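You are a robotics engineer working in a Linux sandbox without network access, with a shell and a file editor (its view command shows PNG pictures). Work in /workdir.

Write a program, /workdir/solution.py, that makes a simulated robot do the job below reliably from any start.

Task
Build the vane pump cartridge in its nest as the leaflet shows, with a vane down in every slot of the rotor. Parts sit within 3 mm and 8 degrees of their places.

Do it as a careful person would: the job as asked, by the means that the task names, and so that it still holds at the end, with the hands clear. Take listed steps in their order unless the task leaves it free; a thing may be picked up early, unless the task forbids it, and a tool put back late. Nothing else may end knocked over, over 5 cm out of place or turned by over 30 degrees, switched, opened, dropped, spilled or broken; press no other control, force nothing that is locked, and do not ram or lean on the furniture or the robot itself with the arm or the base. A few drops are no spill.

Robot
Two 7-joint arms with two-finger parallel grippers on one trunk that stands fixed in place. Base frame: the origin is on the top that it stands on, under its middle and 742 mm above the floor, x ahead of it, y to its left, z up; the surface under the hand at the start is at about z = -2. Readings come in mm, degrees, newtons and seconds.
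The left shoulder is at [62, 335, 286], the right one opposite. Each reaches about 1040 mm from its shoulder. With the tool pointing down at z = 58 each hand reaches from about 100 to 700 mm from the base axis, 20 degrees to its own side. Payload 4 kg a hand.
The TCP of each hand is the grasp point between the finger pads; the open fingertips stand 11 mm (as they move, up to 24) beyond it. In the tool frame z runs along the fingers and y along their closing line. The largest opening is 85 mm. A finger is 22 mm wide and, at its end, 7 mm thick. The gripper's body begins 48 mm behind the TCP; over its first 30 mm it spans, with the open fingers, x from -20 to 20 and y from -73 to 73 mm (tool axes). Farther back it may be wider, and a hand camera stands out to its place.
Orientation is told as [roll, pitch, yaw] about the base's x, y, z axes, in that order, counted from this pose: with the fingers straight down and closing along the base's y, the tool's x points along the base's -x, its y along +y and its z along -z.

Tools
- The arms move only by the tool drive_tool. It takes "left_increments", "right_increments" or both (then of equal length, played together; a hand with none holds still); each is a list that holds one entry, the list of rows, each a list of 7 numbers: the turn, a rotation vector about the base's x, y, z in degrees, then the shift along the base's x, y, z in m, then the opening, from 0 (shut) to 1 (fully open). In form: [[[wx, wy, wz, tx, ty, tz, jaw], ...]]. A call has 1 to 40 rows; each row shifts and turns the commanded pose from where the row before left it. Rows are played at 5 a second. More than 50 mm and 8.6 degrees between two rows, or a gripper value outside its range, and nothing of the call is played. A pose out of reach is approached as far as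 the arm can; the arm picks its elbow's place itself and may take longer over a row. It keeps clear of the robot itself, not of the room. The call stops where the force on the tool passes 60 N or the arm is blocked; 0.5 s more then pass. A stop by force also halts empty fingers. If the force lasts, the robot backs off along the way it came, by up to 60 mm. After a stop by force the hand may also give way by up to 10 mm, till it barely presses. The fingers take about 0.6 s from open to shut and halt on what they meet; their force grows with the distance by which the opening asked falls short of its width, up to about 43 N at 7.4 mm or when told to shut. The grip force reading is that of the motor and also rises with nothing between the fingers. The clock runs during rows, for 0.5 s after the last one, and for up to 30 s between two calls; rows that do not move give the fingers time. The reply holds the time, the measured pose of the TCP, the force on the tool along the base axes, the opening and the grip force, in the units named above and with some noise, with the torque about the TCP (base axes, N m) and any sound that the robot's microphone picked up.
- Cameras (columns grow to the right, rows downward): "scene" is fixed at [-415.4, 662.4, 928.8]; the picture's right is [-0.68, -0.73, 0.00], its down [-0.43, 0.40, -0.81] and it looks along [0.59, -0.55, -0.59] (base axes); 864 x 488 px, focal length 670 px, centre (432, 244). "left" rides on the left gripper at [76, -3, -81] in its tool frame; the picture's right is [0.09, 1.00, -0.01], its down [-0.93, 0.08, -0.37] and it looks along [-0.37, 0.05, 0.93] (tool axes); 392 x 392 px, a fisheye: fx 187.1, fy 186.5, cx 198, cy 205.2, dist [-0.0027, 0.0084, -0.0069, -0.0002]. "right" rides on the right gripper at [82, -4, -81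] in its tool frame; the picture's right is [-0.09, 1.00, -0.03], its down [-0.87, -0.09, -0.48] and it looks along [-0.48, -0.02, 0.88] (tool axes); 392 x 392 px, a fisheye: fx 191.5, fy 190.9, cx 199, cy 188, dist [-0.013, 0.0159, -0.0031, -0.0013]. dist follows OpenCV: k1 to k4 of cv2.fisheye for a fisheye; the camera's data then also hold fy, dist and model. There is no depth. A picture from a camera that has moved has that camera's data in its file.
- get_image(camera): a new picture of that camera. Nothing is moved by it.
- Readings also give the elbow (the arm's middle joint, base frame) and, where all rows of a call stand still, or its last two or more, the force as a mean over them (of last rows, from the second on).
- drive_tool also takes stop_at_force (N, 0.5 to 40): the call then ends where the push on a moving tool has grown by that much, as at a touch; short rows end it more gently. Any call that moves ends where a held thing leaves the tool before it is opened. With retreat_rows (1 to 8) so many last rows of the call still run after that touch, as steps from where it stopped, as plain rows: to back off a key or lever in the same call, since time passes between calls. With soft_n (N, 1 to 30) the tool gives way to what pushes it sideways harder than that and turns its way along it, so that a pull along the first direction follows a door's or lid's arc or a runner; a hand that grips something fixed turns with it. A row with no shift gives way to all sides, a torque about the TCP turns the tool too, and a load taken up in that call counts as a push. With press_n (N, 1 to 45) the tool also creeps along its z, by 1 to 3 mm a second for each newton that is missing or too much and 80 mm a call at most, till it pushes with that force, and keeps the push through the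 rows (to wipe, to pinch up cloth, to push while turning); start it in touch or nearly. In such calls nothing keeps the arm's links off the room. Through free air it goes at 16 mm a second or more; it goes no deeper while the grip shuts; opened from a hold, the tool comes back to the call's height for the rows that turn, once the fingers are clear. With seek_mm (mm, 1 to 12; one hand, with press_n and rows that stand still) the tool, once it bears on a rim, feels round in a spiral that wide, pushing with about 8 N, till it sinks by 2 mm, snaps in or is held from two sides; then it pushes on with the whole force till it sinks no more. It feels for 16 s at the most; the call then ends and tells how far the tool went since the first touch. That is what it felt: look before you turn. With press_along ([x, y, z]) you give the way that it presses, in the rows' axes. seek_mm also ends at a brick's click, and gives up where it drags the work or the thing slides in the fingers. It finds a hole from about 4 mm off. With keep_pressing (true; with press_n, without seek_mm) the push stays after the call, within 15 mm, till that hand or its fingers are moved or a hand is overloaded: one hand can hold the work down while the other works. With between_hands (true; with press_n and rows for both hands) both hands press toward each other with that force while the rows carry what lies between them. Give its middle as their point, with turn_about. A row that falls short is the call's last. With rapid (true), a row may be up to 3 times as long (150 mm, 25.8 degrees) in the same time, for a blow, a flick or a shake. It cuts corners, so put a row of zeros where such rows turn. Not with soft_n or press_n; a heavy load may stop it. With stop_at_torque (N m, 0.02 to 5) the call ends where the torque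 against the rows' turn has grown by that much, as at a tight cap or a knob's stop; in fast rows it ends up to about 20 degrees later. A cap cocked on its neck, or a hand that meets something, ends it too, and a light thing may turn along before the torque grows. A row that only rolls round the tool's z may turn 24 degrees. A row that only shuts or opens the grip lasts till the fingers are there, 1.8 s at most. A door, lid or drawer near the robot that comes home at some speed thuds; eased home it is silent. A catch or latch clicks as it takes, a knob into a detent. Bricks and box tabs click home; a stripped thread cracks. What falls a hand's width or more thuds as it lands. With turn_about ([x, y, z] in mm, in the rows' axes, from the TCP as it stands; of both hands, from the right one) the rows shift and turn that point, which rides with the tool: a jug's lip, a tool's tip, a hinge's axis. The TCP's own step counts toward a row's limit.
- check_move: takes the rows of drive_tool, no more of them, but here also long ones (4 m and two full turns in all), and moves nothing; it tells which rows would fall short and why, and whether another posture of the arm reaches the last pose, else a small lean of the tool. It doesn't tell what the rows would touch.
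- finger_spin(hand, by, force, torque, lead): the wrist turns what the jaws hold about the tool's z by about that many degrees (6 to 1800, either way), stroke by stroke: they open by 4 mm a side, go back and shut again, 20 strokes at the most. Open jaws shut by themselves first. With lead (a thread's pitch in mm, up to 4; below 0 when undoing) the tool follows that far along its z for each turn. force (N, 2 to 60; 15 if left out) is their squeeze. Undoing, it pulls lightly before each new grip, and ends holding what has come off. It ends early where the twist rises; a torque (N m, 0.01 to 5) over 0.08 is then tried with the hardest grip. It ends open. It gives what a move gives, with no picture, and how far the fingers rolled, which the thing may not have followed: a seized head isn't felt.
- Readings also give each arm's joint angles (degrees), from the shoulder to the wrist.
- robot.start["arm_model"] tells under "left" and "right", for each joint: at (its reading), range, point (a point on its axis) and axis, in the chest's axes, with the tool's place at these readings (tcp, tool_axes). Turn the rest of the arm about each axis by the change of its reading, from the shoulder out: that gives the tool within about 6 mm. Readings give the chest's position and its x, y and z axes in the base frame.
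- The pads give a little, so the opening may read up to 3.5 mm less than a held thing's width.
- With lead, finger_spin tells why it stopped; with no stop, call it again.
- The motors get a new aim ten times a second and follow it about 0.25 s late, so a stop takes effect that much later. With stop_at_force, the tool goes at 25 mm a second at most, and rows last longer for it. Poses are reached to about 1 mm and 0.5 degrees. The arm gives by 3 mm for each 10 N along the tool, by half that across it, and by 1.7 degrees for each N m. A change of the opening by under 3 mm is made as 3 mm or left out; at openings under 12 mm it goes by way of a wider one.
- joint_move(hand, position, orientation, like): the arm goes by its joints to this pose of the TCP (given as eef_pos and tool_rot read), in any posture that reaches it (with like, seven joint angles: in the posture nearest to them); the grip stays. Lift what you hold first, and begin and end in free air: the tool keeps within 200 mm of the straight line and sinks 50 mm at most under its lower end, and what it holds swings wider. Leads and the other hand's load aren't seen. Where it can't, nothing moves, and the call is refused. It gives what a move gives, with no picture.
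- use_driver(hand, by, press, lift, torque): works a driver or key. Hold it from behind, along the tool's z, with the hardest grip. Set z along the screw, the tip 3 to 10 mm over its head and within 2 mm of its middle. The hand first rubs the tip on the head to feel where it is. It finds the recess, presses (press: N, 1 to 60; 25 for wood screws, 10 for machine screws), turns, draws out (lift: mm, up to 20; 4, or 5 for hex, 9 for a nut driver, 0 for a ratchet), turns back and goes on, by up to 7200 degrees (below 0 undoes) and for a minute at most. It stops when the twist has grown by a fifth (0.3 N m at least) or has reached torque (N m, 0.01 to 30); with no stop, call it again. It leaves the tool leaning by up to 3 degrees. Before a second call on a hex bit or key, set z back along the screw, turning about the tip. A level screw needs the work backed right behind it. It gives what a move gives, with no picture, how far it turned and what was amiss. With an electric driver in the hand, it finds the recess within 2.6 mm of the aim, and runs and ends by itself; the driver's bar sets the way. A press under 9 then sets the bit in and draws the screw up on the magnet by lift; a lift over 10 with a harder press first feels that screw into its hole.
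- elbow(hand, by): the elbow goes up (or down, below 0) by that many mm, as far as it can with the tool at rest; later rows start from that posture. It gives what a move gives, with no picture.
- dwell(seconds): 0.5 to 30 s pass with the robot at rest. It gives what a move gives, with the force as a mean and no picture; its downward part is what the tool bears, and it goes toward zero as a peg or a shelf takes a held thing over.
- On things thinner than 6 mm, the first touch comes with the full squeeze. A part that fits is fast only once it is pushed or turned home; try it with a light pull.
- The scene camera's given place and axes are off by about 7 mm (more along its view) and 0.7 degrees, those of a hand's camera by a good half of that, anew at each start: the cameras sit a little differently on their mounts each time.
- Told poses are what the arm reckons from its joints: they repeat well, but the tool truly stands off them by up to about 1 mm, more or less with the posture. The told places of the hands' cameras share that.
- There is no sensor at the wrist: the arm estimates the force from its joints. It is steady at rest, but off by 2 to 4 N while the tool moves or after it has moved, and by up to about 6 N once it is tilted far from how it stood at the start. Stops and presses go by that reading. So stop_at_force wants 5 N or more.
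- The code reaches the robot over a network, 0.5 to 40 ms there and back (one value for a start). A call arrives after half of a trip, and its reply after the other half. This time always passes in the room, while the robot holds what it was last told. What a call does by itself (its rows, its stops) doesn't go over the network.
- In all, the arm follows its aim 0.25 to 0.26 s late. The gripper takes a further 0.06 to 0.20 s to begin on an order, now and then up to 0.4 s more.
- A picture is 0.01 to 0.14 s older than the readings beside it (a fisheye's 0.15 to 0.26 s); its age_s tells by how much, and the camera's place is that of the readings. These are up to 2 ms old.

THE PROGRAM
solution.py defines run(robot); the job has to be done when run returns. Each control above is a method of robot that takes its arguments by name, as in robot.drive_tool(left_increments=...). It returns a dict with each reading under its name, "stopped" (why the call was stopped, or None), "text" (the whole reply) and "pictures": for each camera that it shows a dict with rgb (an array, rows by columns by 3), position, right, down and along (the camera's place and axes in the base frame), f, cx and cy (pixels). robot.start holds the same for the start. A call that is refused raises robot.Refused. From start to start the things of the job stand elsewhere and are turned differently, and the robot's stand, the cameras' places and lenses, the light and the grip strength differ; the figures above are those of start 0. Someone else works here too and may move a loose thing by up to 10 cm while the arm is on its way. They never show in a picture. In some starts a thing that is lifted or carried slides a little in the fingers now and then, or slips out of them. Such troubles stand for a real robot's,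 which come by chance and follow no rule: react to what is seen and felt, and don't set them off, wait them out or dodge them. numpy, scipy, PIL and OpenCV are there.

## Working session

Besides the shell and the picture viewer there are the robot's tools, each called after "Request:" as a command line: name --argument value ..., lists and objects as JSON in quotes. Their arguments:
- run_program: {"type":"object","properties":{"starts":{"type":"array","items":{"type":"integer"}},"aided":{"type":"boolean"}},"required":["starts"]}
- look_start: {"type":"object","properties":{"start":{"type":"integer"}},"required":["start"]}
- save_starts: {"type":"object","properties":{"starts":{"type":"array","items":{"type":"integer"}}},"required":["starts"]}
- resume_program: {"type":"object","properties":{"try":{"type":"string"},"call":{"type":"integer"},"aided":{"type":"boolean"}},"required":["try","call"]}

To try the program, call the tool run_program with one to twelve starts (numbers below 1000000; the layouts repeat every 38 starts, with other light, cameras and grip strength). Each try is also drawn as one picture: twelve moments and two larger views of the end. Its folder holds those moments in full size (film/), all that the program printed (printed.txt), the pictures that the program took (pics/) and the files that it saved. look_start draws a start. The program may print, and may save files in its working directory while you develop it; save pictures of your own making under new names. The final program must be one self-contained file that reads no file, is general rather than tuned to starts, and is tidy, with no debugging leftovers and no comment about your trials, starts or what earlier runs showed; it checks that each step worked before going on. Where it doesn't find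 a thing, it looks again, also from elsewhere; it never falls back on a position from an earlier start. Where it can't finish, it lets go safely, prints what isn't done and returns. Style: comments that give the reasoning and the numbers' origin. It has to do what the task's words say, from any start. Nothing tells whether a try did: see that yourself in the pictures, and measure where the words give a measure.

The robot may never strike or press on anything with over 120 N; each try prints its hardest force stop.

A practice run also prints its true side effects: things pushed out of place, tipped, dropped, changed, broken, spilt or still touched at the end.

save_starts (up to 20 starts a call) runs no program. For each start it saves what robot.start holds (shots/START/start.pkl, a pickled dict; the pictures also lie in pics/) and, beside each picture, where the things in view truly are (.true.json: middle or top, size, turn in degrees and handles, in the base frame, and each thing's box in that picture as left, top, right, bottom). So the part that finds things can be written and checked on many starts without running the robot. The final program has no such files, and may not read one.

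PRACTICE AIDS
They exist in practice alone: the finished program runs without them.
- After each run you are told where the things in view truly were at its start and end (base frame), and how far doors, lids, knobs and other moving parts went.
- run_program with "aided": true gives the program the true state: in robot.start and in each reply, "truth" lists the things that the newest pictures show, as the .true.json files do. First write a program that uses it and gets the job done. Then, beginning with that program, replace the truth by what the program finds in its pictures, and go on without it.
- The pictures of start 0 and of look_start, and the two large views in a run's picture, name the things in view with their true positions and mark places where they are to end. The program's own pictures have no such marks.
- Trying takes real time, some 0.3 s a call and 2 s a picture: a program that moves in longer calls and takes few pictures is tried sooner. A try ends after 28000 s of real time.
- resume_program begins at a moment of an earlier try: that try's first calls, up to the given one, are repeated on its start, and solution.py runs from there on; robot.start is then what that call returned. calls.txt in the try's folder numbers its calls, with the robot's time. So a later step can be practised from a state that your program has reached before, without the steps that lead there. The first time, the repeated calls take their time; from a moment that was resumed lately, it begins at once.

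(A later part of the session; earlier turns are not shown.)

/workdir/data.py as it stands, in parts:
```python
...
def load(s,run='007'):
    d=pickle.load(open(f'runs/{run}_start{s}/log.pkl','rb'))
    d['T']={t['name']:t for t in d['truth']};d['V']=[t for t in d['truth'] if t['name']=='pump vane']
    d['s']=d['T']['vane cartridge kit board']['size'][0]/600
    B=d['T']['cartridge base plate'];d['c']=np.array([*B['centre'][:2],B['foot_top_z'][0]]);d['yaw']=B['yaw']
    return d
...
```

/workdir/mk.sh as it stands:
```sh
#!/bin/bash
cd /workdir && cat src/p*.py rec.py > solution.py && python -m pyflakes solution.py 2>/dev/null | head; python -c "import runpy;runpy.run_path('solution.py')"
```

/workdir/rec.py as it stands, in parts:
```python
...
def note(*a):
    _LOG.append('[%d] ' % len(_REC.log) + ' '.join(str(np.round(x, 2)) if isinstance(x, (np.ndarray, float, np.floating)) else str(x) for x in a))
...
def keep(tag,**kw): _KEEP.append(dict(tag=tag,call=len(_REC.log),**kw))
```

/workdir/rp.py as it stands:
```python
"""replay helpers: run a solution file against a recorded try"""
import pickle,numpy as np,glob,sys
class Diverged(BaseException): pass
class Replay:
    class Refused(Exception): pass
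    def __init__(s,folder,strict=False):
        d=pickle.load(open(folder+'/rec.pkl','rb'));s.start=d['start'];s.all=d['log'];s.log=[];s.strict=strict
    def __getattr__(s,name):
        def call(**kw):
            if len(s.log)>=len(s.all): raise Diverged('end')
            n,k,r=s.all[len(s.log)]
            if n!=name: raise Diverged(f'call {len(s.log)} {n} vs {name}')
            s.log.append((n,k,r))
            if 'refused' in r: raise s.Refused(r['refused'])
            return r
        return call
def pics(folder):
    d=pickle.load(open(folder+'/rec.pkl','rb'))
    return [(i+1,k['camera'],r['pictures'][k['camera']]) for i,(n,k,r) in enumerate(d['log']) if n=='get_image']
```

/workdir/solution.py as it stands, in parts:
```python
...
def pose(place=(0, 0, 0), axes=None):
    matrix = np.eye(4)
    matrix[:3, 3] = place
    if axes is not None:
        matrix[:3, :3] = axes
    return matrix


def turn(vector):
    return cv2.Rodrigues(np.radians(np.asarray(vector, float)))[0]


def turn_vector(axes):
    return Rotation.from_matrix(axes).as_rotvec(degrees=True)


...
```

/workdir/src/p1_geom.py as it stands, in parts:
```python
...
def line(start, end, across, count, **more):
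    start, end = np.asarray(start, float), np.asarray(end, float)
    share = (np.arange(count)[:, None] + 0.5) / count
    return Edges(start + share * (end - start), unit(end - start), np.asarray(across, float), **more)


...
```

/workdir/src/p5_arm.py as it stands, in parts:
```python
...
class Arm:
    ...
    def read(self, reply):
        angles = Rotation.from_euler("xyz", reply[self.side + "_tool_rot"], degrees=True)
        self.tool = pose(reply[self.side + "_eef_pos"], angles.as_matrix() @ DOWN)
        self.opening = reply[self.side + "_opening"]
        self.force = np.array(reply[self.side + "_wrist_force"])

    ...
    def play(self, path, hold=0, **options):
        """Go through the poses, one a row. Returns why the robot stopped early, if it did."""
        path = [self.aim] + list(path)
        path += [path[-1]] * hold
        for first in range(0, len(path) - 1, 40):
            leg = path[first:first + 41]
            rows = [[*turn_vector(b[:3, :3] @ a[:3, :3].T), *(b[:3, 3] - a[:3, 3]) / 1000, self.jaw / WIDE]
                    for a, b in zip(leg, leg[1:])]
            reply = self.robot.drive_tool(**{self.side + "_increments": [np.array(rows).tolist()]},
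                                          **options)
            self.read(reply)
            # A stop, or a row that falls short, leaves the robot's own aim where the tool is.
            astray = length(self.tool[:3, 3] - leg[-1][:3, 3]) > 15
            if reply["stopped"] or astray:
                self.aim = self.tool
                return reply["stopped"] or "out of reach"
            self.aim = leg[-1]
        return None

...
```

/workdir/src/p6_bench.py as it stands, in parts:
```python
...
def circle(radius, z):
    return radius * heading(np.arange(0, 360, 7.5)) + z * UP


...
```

```bash
cd /workdir && sed -n '/vanes/,$p' runs/011_start0/notes.txt | cut -c1-360 | head -90
```

```text
[123] vanes [(0.4, [92, 1]), (0.27, [248, -81]), (0.25, [156, -81]), (0.23, [248, 0]), (0.23, [202, -81]), (0.22, [110, -82]), (0.21, [157, 0]), (0.21, [202, 0]), (0.13, [74, -155]), (0.13, [91, 12]), (0.12, [205, -92]), (0.11, [43, 34]), (0.1, [24, -150]), (0.09, [155, -70])]
[123] grip left room 6.0 open 18 [  3.5    0.    29.08   0.     0.   180.  ]
[129] vane 0 [ 0.67  1.2   0.24 -0.61  0.12 -3.15] 0.51
[134] picked 2.8 2.64 [ 0.89 -0.89  0.1 ] [-0.6 -0.4  1.3]
[138] rotor [-0.62 -0.32  0.    0.    0.    0.1 ] 1.0 2.4
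[141]   h 26.32 [ 0.93 -0.79 -0.9 ] [-0.4 -0.8  1.5]
[142]   h 24.32 [ 0.65 -0.9  -0.4 ] [-1.   0.1  0.7]
[143]   h 22.32 [ 0.72 -0.23 -1.  ] [-1.7  0.   2.8]
[144]   h 20.32 [ 0.4  -0.25 -0.3 ] [-1.5 -0.7  1.5]
[145]   h 18.32 [ 0.51 -0.53  0.3 ] [-1.3 -0.3  1.3]
[149] grip left room 6.0 open 18 [  3.5    0.    29.08   0.     0.   180.  ]
[155] vane 1 [ 0.17  0.87  1.21  0.83  1.34 -0.88] 0.41
[160] picked 2.8 2.64 [1.96 0.75 0.38] [0.  0.  0.9]
[164] rotor [-0.46 -0.12  0.    0.    0.    0.58] 0.9 2.4
[167]   h 26.32 [ 1.68 -0.3  -0.28] [-0.4 -1.2  0.6]
[168]   h 24.32 [ 1.54 -0.35 -0.08] [-0.4 -1.4  2. ]
[169]   h 22.32 [ 1.49 -0.22 -1.98] [-1.3 -0.7  6. ]
[170]     w [0 1 0] [ 1.53  0.63 -0.2 ] [-0.8 -0.2  1.3]
[171]   h 20.31 [ 0.37 -0.16 -0.4 ] [-1.9 -0.3  1.6]
[172]   h 18.31 [ 0.67  0.04 -0.3 ] [-2.1  0.8  0.5]
[176] grip left room 6.0 open 18 [  3.5    0.    29.08   0.     0.   180.  ]
[182] vane 2 [ 0.37 -0.29  0.77 -1.07  0.7  -2.34] 0.4
[187] picked 2.8 2.64 [ 1.62  0.43 -0.47] [ 0.9 -0.2  1.7]
[191] rotor [-0.13  0.16  0.    0.    0.    0.82] 0.81 2.4
[194]   h 26.32 [ 1.69  0.81 -0.31] [ 0.  -0.5  1.4]
[195]   h 24.32 [ 2.    0.83 -0.51] [0.6 0.4 1.8]
[196]   h 22.32 [ 1.62  0.46 -0.51] [ 0.3 -1.   1.4]
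[197]   h 20.32 [1.43 0.39 0.29] [1.3 0.1 1.4]
[201] grip left room 6.0 open 18 [ -3.5    0.    29.08   0.     0.   180.  ]
[207] vane 3 [ 0.42  0.35  0.76 -1.48 -1.08 -1.73] 0.35
[212] picked 2.8 2.64 [ 1.54  0.42 -0.78] [0.  0.1 1.6]
[216] rotor [0.39 0.68 0.   0.   0.   0.53] 0.8 2.4
[219]   h 26.32 [ 0.61 -1.36 -0.32] [-0.2  0.5  2.3]
[220]   h 24.32 [ 0.66 -1.49 -0.22] [ 0.8 -1.1  1.8]
[221]   h 22.32 [ 0.67 -1.71 -2.12] [0.4 0.1 5.9]
[222]     w [0 1 0] [ 0.62 -1.58 -2.  ] [ 1.  -0.6  6. ]
[223]     w [0 0 0] [ 0.62 -1.58 -2.  ] [ 0.9 -0.7  5.9]
[224]     w [ 0 -1  0] [ 0.76 -1.75 -2.  ] [0.  0.5 6.4]
[225]     w [0 0 0] [ 0.76 -1.75 -2.  ] [0.1 0.5 6.4]
[226]     w [0.  1.8 0. ] [0.12 0.81 0.  ] [-0.1 -0.6  1.6]
[227]   h 20.44 [ 0.5  -0.87 -0.5 ] [-0.7 -0.7  0.7]
[228]   h 18.44 [ 0.72 -0.86 -0.1 ] [-0.6 -0.1  1.4]
[232] grip left room 5.63 open 18 [ 3.5   0.   29.08  0.    0.    0.  ]
[238] vane 4 [-0.18 -0.27  0.98  2.31  1.11  1.15] 0.39
[243] picked 2.8 2.64 [-1.02 -0.9  -0.46] [ 0.6 -1.3  1.7]
[247] rotor [ 0.51  0.73  0.    0.    0.   -0.34] 0.78 2.8
[250]   h 26.32 [ 0.98 -1.6  -0.24] [ 0.8 -0.7  1.6]
[251]   h 24.32 [ 1.3  -1.59 -0.94] [ 0.5 -0.1  1.5]
[252]   h 22.32 [ 1.68 -1.76 -2.74] [-0.3  0.   6.1]
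[253]     w [0 1 0] [ 1.34 -0.29 -0.8 ] [ 0.4 -0.4  3.3]
[254]   h 21.06 [ 0.14 -0.37 -2.8 ] [-3.   1.4  6.5]
[255]     w [0 1 0] [ 0.07 -0.19 -2.  ] [-1.6  1.3  6. ]
[256]     w [0 0 0] [ 0.14 -0.37 -2.  ] [-3.3  1.3  5.9]
[257]     w [ 0 -1  0] [ 0.18 -0.47 -2.  ] [-3.2  1.3  6.1]
[258]     w [0 0 0] [ 0.18 -0.47 -2.  ] [-3.2  1.3  6.1]
[259]     w [0.  1.8 0. ] [ 0.16 -0.15 -2.  ] [-0.7  2.6  5.7]
[260]     w [0 0 0] [ 0.18 -0.47 -2.  ] [-3.4  1.3  5.7]
[261]     w [ 0.  -1.8  0. ] [ 0.04 -0.95 -2.  ] [-3.7  0.7  6. ]
[262]     w [0 0 0] [ 0.06 -0.73 -2.  ] [-0.7  1.1  5.6]
[263]     w [0.9 1.8 0. ] [ 0.35 -0.08 -2.  ] [0.1 2.5 5.5]
[264]     w [0.9 0.  0. ] [ 0.39 -0.17 -2.  ] [-1.9  2.   6.2]
[265]     w [ 0.9 -1.8  0. ] [ 0.27 -1.29 -1.9 ] [-3.3  1.4  7.2]
[266]     w [0.9 0.  0. ] [ 0.3  -1.06 -1.9 ] [-2.1  2.3  7.5]
[267]     w [-0.9  1.8  0. ] [ 0.36 -0.4  -2.  ] [0.7 1.8 6.1]
[268]     w [-0.9  0.   0. ] [ 0.34 -0.62 -2.  ] [-0.9  0.4  4.3]
[269]     w [-0.9 -1.8  0. ] [ 0.36 -0.93 -2.  ] [-3.  -0.1  4.6]
[270]     w [-0.9  0.   0. ] [ 0.32 -0.84 -2.  ] [-1.3  0.   4. ]
[271]     w [1.8 2.  0. ] [ 0.64 -0.29 -2.1 ] [-0.3  2.7  5.3]
[272]     w [1.8 0.  0. ] [ 0.72 -0.48 -2.1 ] [-3.   2.8  5.4]
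[273]     w [ 1.8 -2.   0. ] [ 0.67 -0.92 -2.  ] [-4.9  3.4  6.3]
[274]     w [1.8 0.  0. ] [ 0.67 -0.92 -2.  ] [-4.   3.6  8.1]
[275]     w [-1.8  2.   0. ] [ 0.03  0.76 -1.7 ] [ 0.9 -1.1  1.5]
[276]     w [-1.8  0.   0. ] [-0.82 -0.95 -1.6 ] [-3.4 -0.2  5.8]
[277]     w [-1.8 -2.   0. ] [-0.64 -1.42 -2.1 ] [-4.8 -1.2  4.7]
[278]     w [-1.8  0.   0. ] [-0.62 -1.2  -2.1 ] [-2.  -0.8  4.8]
Traceback (most recent call last):
  File "solution.py", line 1370, in run
    _run(_REC)
    ~~~~^^^^^^
  File "solution.py", line 1339, in run
    step(bench, what)
    ~~~~^^^^^^^^^^^^^
  File "solution.py", line 1321, in fit_vane
    raise RuntimeError('vane not in')
RuntimeError: vane not in

cpu 12
```

```bash
cd /workdir && cat > errs.py <<'EOF'
import pickle,sys,numpy as np,cv2
d=pickle.load(open(sys.argv[1]+'/rec.pkl','rb'))
aim={k:np.array(d['start'][k+'_eef_pos'],float) for k in('left','right')}
n=len(d['log']);W=1800;im=np.full((660,W,3),255,np.uint8)
for j in range(3):
    for e in(-2,-1,0,1,2): cv2.line(im,(0,110+220*j-40*e),(W,110+220*j-40*e),(0,0,0) if e==0 else (210,210,210))
for i,(name,k,r) in enumerate(d['log']):
    x=int(i*W/n)
    if i%20==0: cv2.putText(im,str(i+1),(x,10),0,.35,(0,0,0))
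    if name=='joint_move': side=k['hand'];aim[side]=np.array(k['position']);cv2.line(im,(x,0),(x,660),(0,200,0))
    elif name=='drive_tool':
        side='left' if 'left_increments' in k else 'right';rows=np.array(k[side+'_increments'][0]);aim[side]=aim[side]+rows[:,3:6].sum(0)*1000
        if len(k)>1: cv2.line(im,(x,0),(x,660),(0,200,255))
        if r['stopped']: aim[side]=np.array(r[side+'_eef_pos']);print(i+1,r['stopped'])
    else: continue
    e=np.array(r[side+'_eef_pos'])-aim[side]
    for j in range(3): cv2.circle(im,(x,int(110+220*j-40*e[j])),2,(0,0,255) if side=='left' else (255,0,0),-1)
cv2.imwrite('v/a.png',im)
EOF
python errs.py runs/011_start0
```

```text
(no output)
```

View /workdir/v/a.png

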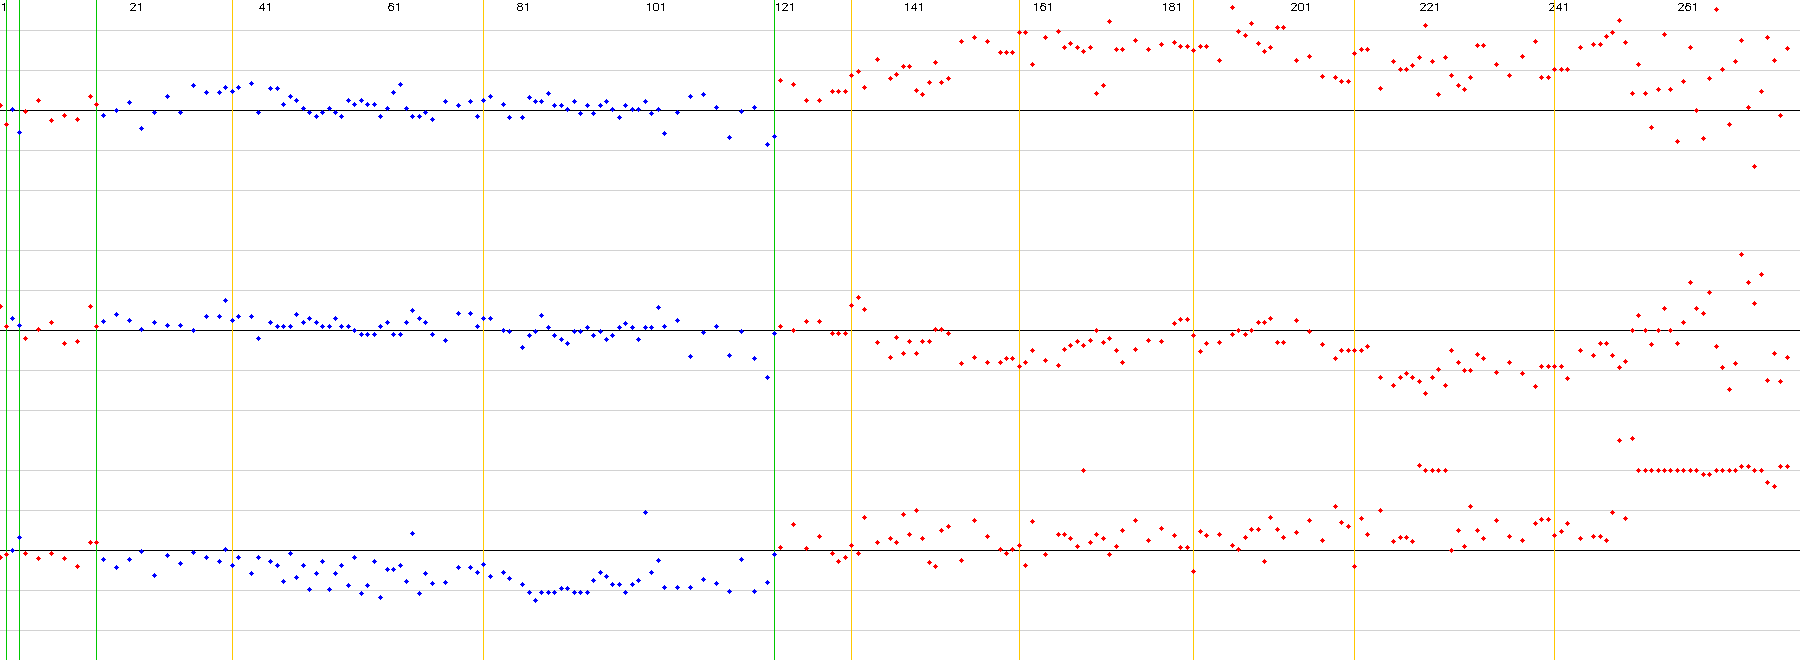

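```bash
cd /workdir && cat > t.py <<'EOF'
import pickle,sys,numpy as np
np.set_printoptions(suppress=True,linewidth=200,precision=2)
d=pickle.load(open('runs/011_start0/rec.pkl','rb'))
for dec in (4,5,9):
  aim={k:np.array(d['start'][k+'_eef_pos'],float) for k in('left','right')};E=[]
  for i,(name,k,r) in enumerate(d['log']):
    if name=='joint_move': side=k['hand'];aim[side]=np.array(k['position'])
    elif name=='drive_tool':
        side='left' if 'left_increments' in k else 'right';rows=np.array(k[side+'_increments'][0]);aim[side]=aim[side]+rows[:,3:6].round(dec).sum(0)*1000
    else: continue
    e=np.array(r[side+'_eef_pos'])-aim[side];E.append(e)
    if dec==9 and 120<i<168: print(i+1,len(rows),rows[:,3:6].sum(0)*1000,round(rows[:,2].sum()),'err',e,r['time'],r[side+'_joint angles'])
  print(dec,np.sqrt((np.array(E)**2).mean(0)))
print(d['log'][140][2]['text'])
EOF
python t.py
```

```text
4 [0.64 0.45 0.67]
5 [1.05 0.6  0.94]
122 30 [-196.79 -596.01 -295.47] -90 err [0.73 0.1  0.07] 170.7 [53.9, 50.8, -39.1, 88.5, 37.0, 54.1, -29.9]
124 14 [80.2  28.91 -3.77] 74 err [ 0.64 -0.01  0.64] 177.1 [54.0, 46.2, -21.3, 89.4, 20.8, 48.2, -82.0]
126 8 [  2.61 109.97   0.  ] 0 err [0.23 0.22 0.04] 179.3 [46.4, 37.3, -20.3, 109.8, 20.9, 36.4, -78.5]
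128 7 [ 53.68 -56.29  15.  ] 0 err [0.25 0.2  0.34] 181.3 [44.6, 42.8, -22.1, 93.7, 20.5, 47.4, -74.0]
130 1 [ 0.69  0.99 -2.76] -3 err [ 0.46 -0.08 -0.1 ] 182.2 [43.9, 43.5, -22.9, 93.4, 21.1, 47.8, -71.1]
131 1 [0. 0. 0.] 0 err [ 0.46 -0.08 -0.3 ] 183.5 [44.0, 43.3, -22.8, 93.7, 21.3, 47.3, -71.3]
132 1 [0. 0. 0.] 0 err [ 0.46 -0.08 -0.2 ] 184.3 [44.0, 43.3, -22.8, 93.7, 21.3, 47.3, -71.3]
133 5 [  0.   0. -22.] 0 err [0.86 0.62 0.1 ] 185.8 [44.6, 45.3, -21.7, 94.6, 22.1, 44.4, -71.9]
134 1 [0. 0. 0.] 0 err [ 0.96  0.82 -0.1 ] 186.7 [44.6, 45.3, -21.7, 94.6, 22.1, 44.4, -71.9]
135 4 [ 0.  0. 14.] 0 err [0.56 0.52 0.8 ] 188.1 [44.3, 43.9, -22.2, 94.1, 21.3, 46.2, -71.3]
137 14 [-25.61 149.82  54.4 ] -64 err [ 1.27 -0.31  0.2 ] 191.4 [16.5, 30.6, -44.8, 116.8, 30.4, 45.0, -10.8]
139 5 [ 29.1  -75.32 -16.2 ] 0 err [ 0.78 -0.68  0.3 ] 193.0 [25.4, 39.5, -41.7, 103.8, 33.6, 49.8, -14.3]
140 2 [ 0. -0. -8.] 0 err [ 0.88 -0.18  0.2 ] 193.9 [25.7, 40.2, -41.0, 104.3, 34.3, 48.5, -14.8]
141 1 [ 0.  0. -2.] 0 err [ 1.08 -0.58  0.9 ] 194.7 [25.8, 40.3, -40.8, 104.4, 34.4, 48.4, -14.9]
142 1 [ 0.  0. -2.] 0 err [ 1.08 -0.28  0.4 ] 195.4 [25.9, 40.5, -40.6, 104.5, 34.6, 48.1, -15.1]
143 1 [ 0.  0. -2.] 0 err [ 0.48 -0.58  1.  ] 196.2 [26.0, 40.7, -40.5, 104.6, 34.7, 47.9, -15.2]
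144 1 [ 0.  0. -2.] 0 err [ 0.38 -0.28  0.3 ] 196.9 [26.1, 40.9, -40.3, 104.7, 34.8, 47.5, -15.3]
145 1 [ 0.  0. -2.] 0 err [ 0.68 -0.28 -0.3 ] 197.6 [26.3, 41.1, -40.1, 104.9, 35.1, 47.1, -15.5]
146 1 [0. 0. 0.] 0 err [ 1.18  0.02 -0.4 ] 198.8 [26.2, 41.1, -40.1, 104.9, 35.1, 47.1, -15.5]
147 2 [ 0.  0. 15.] 0 err [0.68 0.02 0.5 ] 199.7 [25.5, 39.6, -41.3, 104.1, 33.6, 49.3, -14.3]
148 1 [0. 0. 0.] 0 err [ 0.78 -0.08  0.6 ] 201.0 [25.5, 39.6, -41.3, 104.0, 33.6, 49.3, -14.3]
150 14 [-147.14 -283.16  -39.44] 67 err [ 1.71 -0.83 -0.26] 204.4 [71.6, 60.2, -19.1, 56.4, 18.2, 66.0, -87.5]
152 8 [  2.61 109.97   0.  ] 0 err [ 1.8  -0.69  0.74] 206.6 [65.2, 47.8, -20.2, 85.5, 19.6, 50.3, -90.4]
154 7 [ 53.68 -56.29   0.  ] 0 err [ 1.72 -0.81  0.34] 208.6 [63.7, 55.2, -19.8, 68.1, 18.9, 59.7, -83.6]
156 1 [ 0.19  0.82 13.21] -1 err [ 1.43 -0.82  0.02] 209.5 [63.5, 54.2, -20.2, 67.8, 18.8, 61.1, -82.6]
157 1 [0. 0. 0.] 0 err [ 1.43 -0.72 -0.08] 210.9 [63.5, 54.2, -20.2, 67.8, 18.8, 61.1, -82.6]
158 1 [0. 0. 0.] 0 err [ 1.43 -0.72  0.02] 211.6 [63.5, 54.2, -20.2, 67.8, 18.8, 61.1, -82.6]
159 5 [  0.   0. -22.] 0 err [ 1.93 -0.92  0.12] 213.1 [63.7, 55.8, -19.6, 68.6, 19.1, 58.6, -82.8]
160 1 [0. 0. 0.] 0 err [ 1.93 -0.82 -0.38] 214.3 [63.7, 55.9, -19.6, 68.6, 19.1, 58.6, -82.8]
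161 4 [ 0.  0. 14.] 0 err [ 1.13 -0.52  0.72] 215.6 [63.0, 54.9, -21.2, 68.1, 20.0, 60.5, -83.4]
163 13 [ 27.22 271.24  53.43] -22 err [ 1.81 -0.76 -0.1 ] 218.8 [33.5, 27.2, -30.8, 116.1, 20.5, 42.2, -53.1]
165 5 [ 76.26 -33.07 -16.48] 1 err [ 1.96 -0.89  0.38] 220.3 [30.8, 36.1, -29.1, 103.6, 23.3, 46.6, -48.3]
166 2 [ 0. -0. -8.] 0 err [ 1.56 -0.49  0.38] 221.3 [31.2, 36.8, -28.6, 104.1, 23.8, 45.4, -48.7]
167 1 [ 0.  0. -2.] 0 err [ 1.66 -0.39  0.28] 222.0 [31.3, 37.0, -28.5, 104.3, 23.9, 45.0, -48.8]
168 1 [ 0.  0. -2.] 0 err [ 1.56 -0.29  0.08] 222.8 [31.4, 37.2, -28.3, 104.4, 24.0, 44.8, -48.9]
9 [1.03 0.58 0.95]
time: 194.7
left_eef_pos: [325.7, -18.1, 94.1]
left_tool_rot: [0.0, 0.0, 111.3]
left_wrist_force: [-0.4, -0.8, 1.5]
left_moment: [0.15, -0.07, 0.06]
left_opening: 2.4
left_gripper_force: 37.7
left_joint angles: [25.8, 40.3, -40.8, 104.4, 34.4, 48.4, -14.9]
left_elbow: [305.1, 219.1, 609.0]
right_eef_pos: [380.0, -420.6, 360.0]
right_tool_rot: [-0.2, 0.3, 164.8]
right_wrist_force: [-1.3, 0.3, 1.4]
right_moment: [-0.04, -0.13, -0.1]
right_opening: 85.2
right_gripper_force: 0.0
right_joint angles: [-23.6, 2.8, -7.8, 93.9, 0.2, 83.0, 0.5]
right_elbow: [75.9, -343.1, 706.1]
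left joints allow a turn about the tool's z of: [220.0, -250.0]
chest position: [0.0, -0.1, 285.8]
chest axes: [[1.0, 0.0, 0.0], [0.0, 1.0, 0.0], [0.0, 0.0, 1.0]]
```

```bash
cd /workdir && python - <<'EOF'
s=open('src/p5_arm.py').read()
s=s.replace('''        path = [self.aim] + list(path)
''','''        # The robot rounds each row to 0.1 mm; on that grid the errors don't add up.
        path = [pose(tool[:3, 3].round(1), tool[:3, :3]) for tool in [self.aim, *path]]
''')
open('src/p5_arm.py','w').write(s)
EOF
cat > t.py <<'EOF'
from dev import *
d=pickle.load(open('runs/011_start0/rec.pkl','rb'))
R={}
for i,(name,k,r) in enumerate(d['log']):
    if name=='joint_move': side=k['hand'];R[side]=Rotation.from_euler('xyz',k['orientation'],degrees=True).as_matrix()
    elif name=='drive_tool':
        side='left' if 'left_increments' in k else 'right';rows=np.array(k[side+'_increments'][0])
        if side not in R: continue
        for q in rows: R[side]=turn(q[:3])@R[side]
    else: continue
    if i%16==0: print(i,turn_vector(Rotation.from_euler('xyz',r[side+'_tool_rot'],degrees=True).as_matrix()@R[side].T),end=' ')
print([k for k in r])
EOF
python t.py; ./mk.sh
```

```text
16 [ 0.14  0.02 -0.12] 32 [ 0.13 -0.03 -0.12] 48 [-0.1   0.1   0.23] 64 [-0.2   0.    0.23] 96 [ 0.05 -0.09  0.33] 144 [-0.04  0.09  0.06] 160 [ 0.1  -0.1  -0.17] 176 [-0.09  0.2  -0.24] 192 [-0.07  0.19 -0.16] 208 [-0.1   0.01 -0.01] 224 [0.   0.   0.13] 240 [ 0.    0.   -0.09] 256 [ 0.02  0.22 -0.2 ] 272 [ 0.36  0.46 -0.3 ] ['stopped', 'text', 'taken', 'truth', 'pictures']
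```

Request:
run_program --starts '[0]' --aided true

```text
start 0: the program ran to its end; ended at 449 s after 370 calls; force stops 0; side effects: none; picture: runs/012_start0/film.png
truly, at the start (base frame, mm): slotted rotor middle [237.0, 218.0, 22.0], turned -176.0 degrees; cam ring middle [392.0, 34.0, 22.0], turned -80.0 degrees; pump vane middle [233.0, -110.0, 22.0], turned -177.0 degrees; pump vane middle [232.0, -156.0, 22.0], turned 178.0 degrees; pump vane middle [231.0, -201.0, 22.0], turned -4.0 degrees; pump vane middle [230.0, -247.0, 22.0], turned 179.0 degrees; pump vane middle [317.0, -92.0, 22.0], turned -1.0 degrees; pump vane middle [313.0, -158.0, 22.0], turned 179.0 degrees; pump vane middle [312.0, -203.0, 22.0], turned 179.0 degrees; pump vane middle [311.0, -249.0, 22.0], turned -178.0 degrees; top port plate middle [282.0, 101.0, 22.0], turned -90.0 degrees; vane cartridge leaflet middle [557.0, 123.0, 130.0], turned -89.0 degrees; cartridge base plate middle [317.0, -1.0, 38.0], turned -91.0 degrees; blue works t-shirt middle [686.0, -233.0, 36.0], its own corners (two of the hem, then the upper outer ends) [[627.0, -352.0, -1.0], [662.0, -277.0, -1.0], [752.0, -255.0, -1.0], [556.0, -298.0, -1.0]], the middle of its top edge [711.0, -115.0, -1.0], 14% lying open; vane cartridge kit board middle [271.0, 0.0, 9.0], turned -91.0 degrees
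truly, at the end (base frame, mm): cam ring middle [317.0, 0.0, 38.0], turned -92.0 degrees; top port plate middle [317.0, -1.0, 63.0], turned -91.0 degrees; grey tray middle [617.0, 592.0, 180.0], turned -91.0 degrees; vane cartridge leaflet middle [557.0, 123.0, 130.0], turned -89.0 degrees
truly, parts that move: cylinder spares box left side turns from 90 (shut) to 0 (open) degrees: 0 at the start, 0 to 0 on the way, 0 at the end; cylinder spares box left back ear turns from 90 (shut) to 0 (open) degrees: 0 at the start, 0 to 0 on the way, 0 at the end
```

```bash
cd /workdir && sed -n '/vanes/,$p' runs/012_start0/notes.txt | grep -v 'grip\|picked' | cut -c1-200 | head -90
```

```text
[123] vanes [(0.39, [92, 1]), (0.28, [248, -82]), (0.25, [157, -81]), (0.25, [111, -82]), (0.23, [157, 0]), (0.22, [248, 0]), (0.21, [203, -82]), (0.19, [202, 0]), (0.13, [75, -149]), (0.13, [92, -8])
[129] vane 0 [ 0.81  0.43  0.56 -2.21 -0.32  3.31] 0.5
[138] rotor [-0.29 -0.37  0.    0.    0.   -0.96] 1.0 2.4
[141]   h 26.32 [-0.07 -0.17 -0.51] [-0.4 -0.7  1.4]
[142]   h 24.32 [-0.01 -0.04 -0.11] [-0.9  0.3  0.7]
[143]   h 22.32 [-0.17  0.11  0.19] [-1.   0.5  1. ]
[144]   h 20.32 [-0.11 -0.07 -0.41] [-1.   0.8  1.9]
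[145]   h 18.32 [-0.14  0.02  0.19] [-1.1  0.3  1.2]
[155] vane 1 [ 1.24 -0.37  1.83 -4.55  1.48  1.29] 0.39
[164] rotor [-0.34 -0.62  0.    0.    0.   -0.7 ] 0.91 2.4
[167]   h 26.32 [-0.43 -0.15 -0.3 ] [-0.5 -1.5  1.5]
[168]   h 24.32 [-0.13  0.04 -0.1 ] [-0.1  0.5  1.8]
[169]   h 22.32 [-0.58  0.25  0.3 ] [-0.1 -0.3  1.2]
[170]   h 20.32 [-0.09  0.36  0.7 ] [ 1.8 -0.4  0.7]
[180] vane 2 [ 0.48  0.91  0.96  1.06 -0.78  0.78] 0.39
[189] rotor [-0.1  -0.97  0.    0.    0.   -0.19] 0.81 2.8
[192]   h 26.32 [0.28 0.03 0.19] [0.1 0.1 2.1]
[193]   h 24.32 [ 0.41 -0.03  0.29] [0.8 0.9 1.7]
[194]   h 22.32 [ 0.63 -0.05  0.39] [0.6 0.7 1.4]
[195]   h 20.32 [ 0.28  0.03 -0.41] [1.  0.7 1.4]
[196]   h 18.32 [ 0.38  0.06 -0.41] [1.4 0.1 0.5]
[206] vane 3 [ 1.43 -1.73 -0.19 -5.22 -0.97 -3.1 ] 0.35
[215] rotor [ 0.05 -0.13  0.    0.    0.    0.01] 0.73 2.4
[218]   h 26.32 [0.05 0.59 0.13] [ 0.4 -1.2  1.9]
[219]   h 24.32 [0.05 0.59 0.43] [ 0.2 -0.6  0.1]
[220]   h 22.32 [-0.02  0.19 -0.27] [ 0.1 -0.7  0.2]
[221]   h 20.32 [-0.01 -0.04  0.03] [ 0.3 -0.1  0.3]
[222]   h 18.32 [-0.14 -0.09  0.13] [-0.8 -0.5  0.4]
[232] vane 4 [ 0.35 -0.12  1.08 -4.14  0.59  4.95] 0.33
[241] rotor [-0.22  0.    0.    0.    0.   -1.39] 0.71 2.4
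[244]   h 26.32 [-0.33  0.    0.05] [-0.1 -0.1  2.9]
[245]   h 24.32 [-0.3   0.23  0.25] [ 0.5 -0.6  2.6]
[246]   h 22.32 [-0.24  0.35  0.15] [-0.1  0.5  1.3]
[247]   h 20.32 [-0.21  0.26 -0.35] [ 0.3 -0.2  1.1]
[248]   h 18.32 [-0.09  0.51  0.05] [ 0.5 -0.8  1.3]
[258] vane 5 [ 0.21 -0.44  1.14 -5.18  0.28  4.54] 0.34
[267] rotor [-0.29 -0.24  0.    0.    0.   -1.74] 0.63 2.4
[270]   h 26.32 [ 0.29 -0.21  0.29] [-0.4 -0.9  1.6]
[271]   h 24.32 [0.19 0.28 0.09] [-0.3 -0.2  2.2]
[272]   h 22.32 [0.28 0.24 0.19] [-1.2 -1.   2.4]
[273]   h 20.32 [ 0.14  0.42 -0.51] [-0.7 -1.2  2. ]
[274]   h 18.32 [-0.04  0.5   0.19] [0.  0.2 1.8]
[284] vane 6 [ 1.44  0.99  1.11 -1.08 -0.6  -2.39] 0.4
[293] rotor [-0.1  -0.67  0.    0.    0.   -1.7 ] 0.6 2.4
[296]   h 26.32 [ 0.46 -0.05  0.52] [ 0.2 -2.2  2.2]
[297]   h 24.32 [ 0.14 -0.05  0.42] [ 1.5 -0.6  1.3]
[298]   h 22.32 [ 0.15 -0.37 -0.58] [1.3 0.3 1.3]
[299]   h 20.32 [ 0.17 -0.15  0.12] [ 0.4 -1.4  0.6]
[300]   h 18.32 [-0.02 -0.21  0.32] [0.8 0.3 1.7]
[310] vane 7 [ 0.65 -1.19  1.84 -7.   -0.94  2.19] 0.35
[319] rotor [ 0.5  -0.11  0.    0.    0.   -2.07] 0.56 2.8
[322]   h 26.32 [-0.19 -0.18  0.35] [0.6 0.2 1.7]
[323]   h 24.32 [-0.11 -0.   -0.45] [0.8 1.3 1.8]
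[324]   h 22.32 [ 0.3   0.14 -0.05] [ 0.9 -0.3  2. ]
[325]   h 20.32 [ 0.25  0.05 -0.15] [0.8 0.  2.1]
[326]   h 18.32 [ 0.34 -0.22 -0.05] [ 0.1 -0.7  0.9]
[332] spot [[(0.43, [283, 102])]]
[334] measured top port plate [283.12 101.65   9.93   0.11  -0.29  90.12] 0.99
[336] relook [283.11 101.7   10.12   0.25  -0.11  90.22] 1.0 0.99
[341] held0 [-0.24  0.12  1.    0.68 -2.63 -0.05] 0.95
[344] held1 [ 0.06 -0.03 -0.6  -0.01  0.52  0.3 ] 1.0
[346]   h 17.21 [-0.41  0.2   0.25] [ 0.2 -0.9 -2.8]
[347]   h 15.21 [-0.31  0.19  0.35] [-0.8 -0.4 -1. ]
[348]   h 13.21 [-0.    0.29  0.65] [-0.4 -0.3 -1.6]
[349]   h 11.21 [-0.    0.39 -0.55] [ 0.1  0.4 -1.5]
[350]   h 9.21 [-0.1   0.39 -0.05] [ 0.6  0.  -2. ]
[351]   h 7.21 [0.1  0.58 0.15] [-0.5  0.1 -1.5]
[352]   h 5.21 [0.1  0.58 0.05] [ 0.9 -0.4 -1.2]
[353]   h 3.21 [-0.1   0.39  0.15] [ 1.1 -0.4 -1.1]
[354]   h 1.21 [0.4  0.48 0.35] [ 0.5 -0.3 -1.2]
[355]   h -0.79 [ 0.5   0.58 -1.25] [ 0.9 -0.1  3.8]
[356]   h -2 [ 0.5   0.48 -2.47] [0.7 0.3 7.2]
[357]     w [-0.7  0.  -0.7] [ 0.1   0.38 -1.77] [-1.6 -1.1  2. ]
[358]     w [ 0.7 -0.   0. ] [ 0.09  0.18 -1.77] [-1.4 -0.7  4.8]
[359]     w [-1.4  0.  -1.4] [-0.41  0.2  -1.77] [ 0.3 -2.5  4.1]
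[360]     w [ 1.4 -0.   0. ] [ 0.09 -0.11 -1.77] [-0.8  0.7  4.5]
[361]     w [-2.1  0.  -2.1] [-0.31  0.19 -1.77] [ 1.4 -3.8  2.1]
[362]     w [ 2.1 -0.   0. ] [ 0.39 -0.12 -1.77] [0.5 2.  4.8]
[363]     w [-2.8  0.  -2.8] [-0.51  0.2  -1.87] [ 0.4 -3.7  3. ]
[364]     w [ 2.8 -0.   0. ] [ 0.39  0.18 -1.77] [-0.5  3.   5.9]
cpu 14
```

View /workdir/runs/012_start0/film.png

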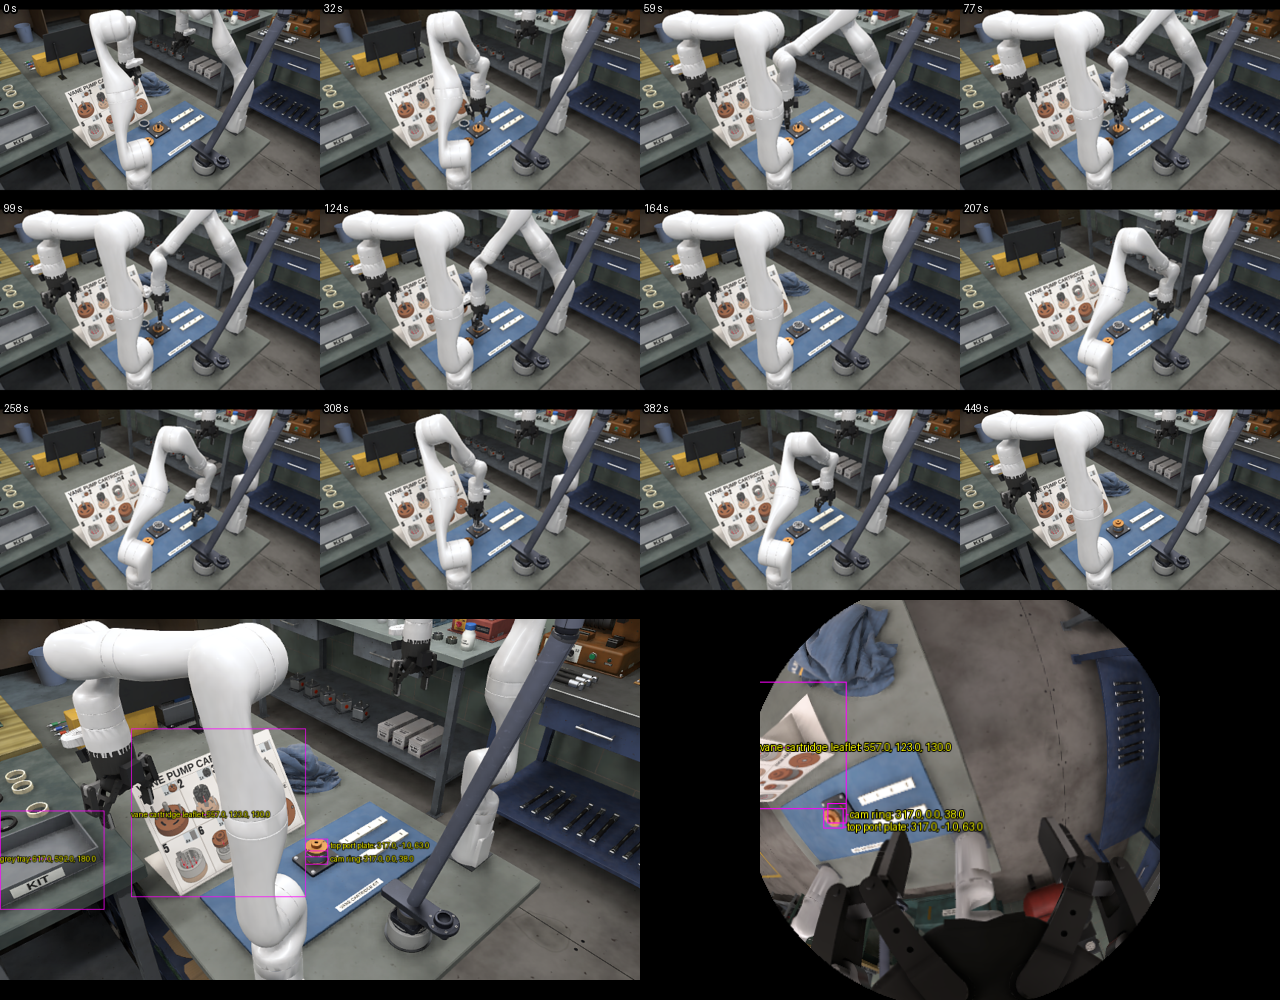

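```bash
cd /workdir
cat > ev.py <<'EOF'
"""short report of runs: python ev.py 013"""
import sys,glob,pickle,re,numpy as np
for f in sorted(glob.glob(f'runs/{sys.argv[1]}_start*'),key=lambda f:int(f.split('start')[1])):
    try: t=open(f+'/notes.txt').read();d=pickle.load(open(f+'/rec.pkl','rb'))
    except Exception as e: print(f,e);continue
    L=t.split('\n')
    print('==',f,len(d['log']),'calls','wiggles',sum('    w' in l for l in L),L[-2])
    for i,(n,k,r) in enumerate(d['log']):
        if r.get('stopped') or r.get('refused'): print('   [%d] stop:'%(i+1),r.get('stopped') or r.get('refused'))
        for l in r.get('text','').split('\n'):
            if re.search('sound|heard|thud|short',l): print('   [%d]'%(i+1),l[:150])
    for l in L:
        if re.search('SETBACK|Error|EVENT',l): print('  ',l[:170])
EOF
```

```text
(no output)
```

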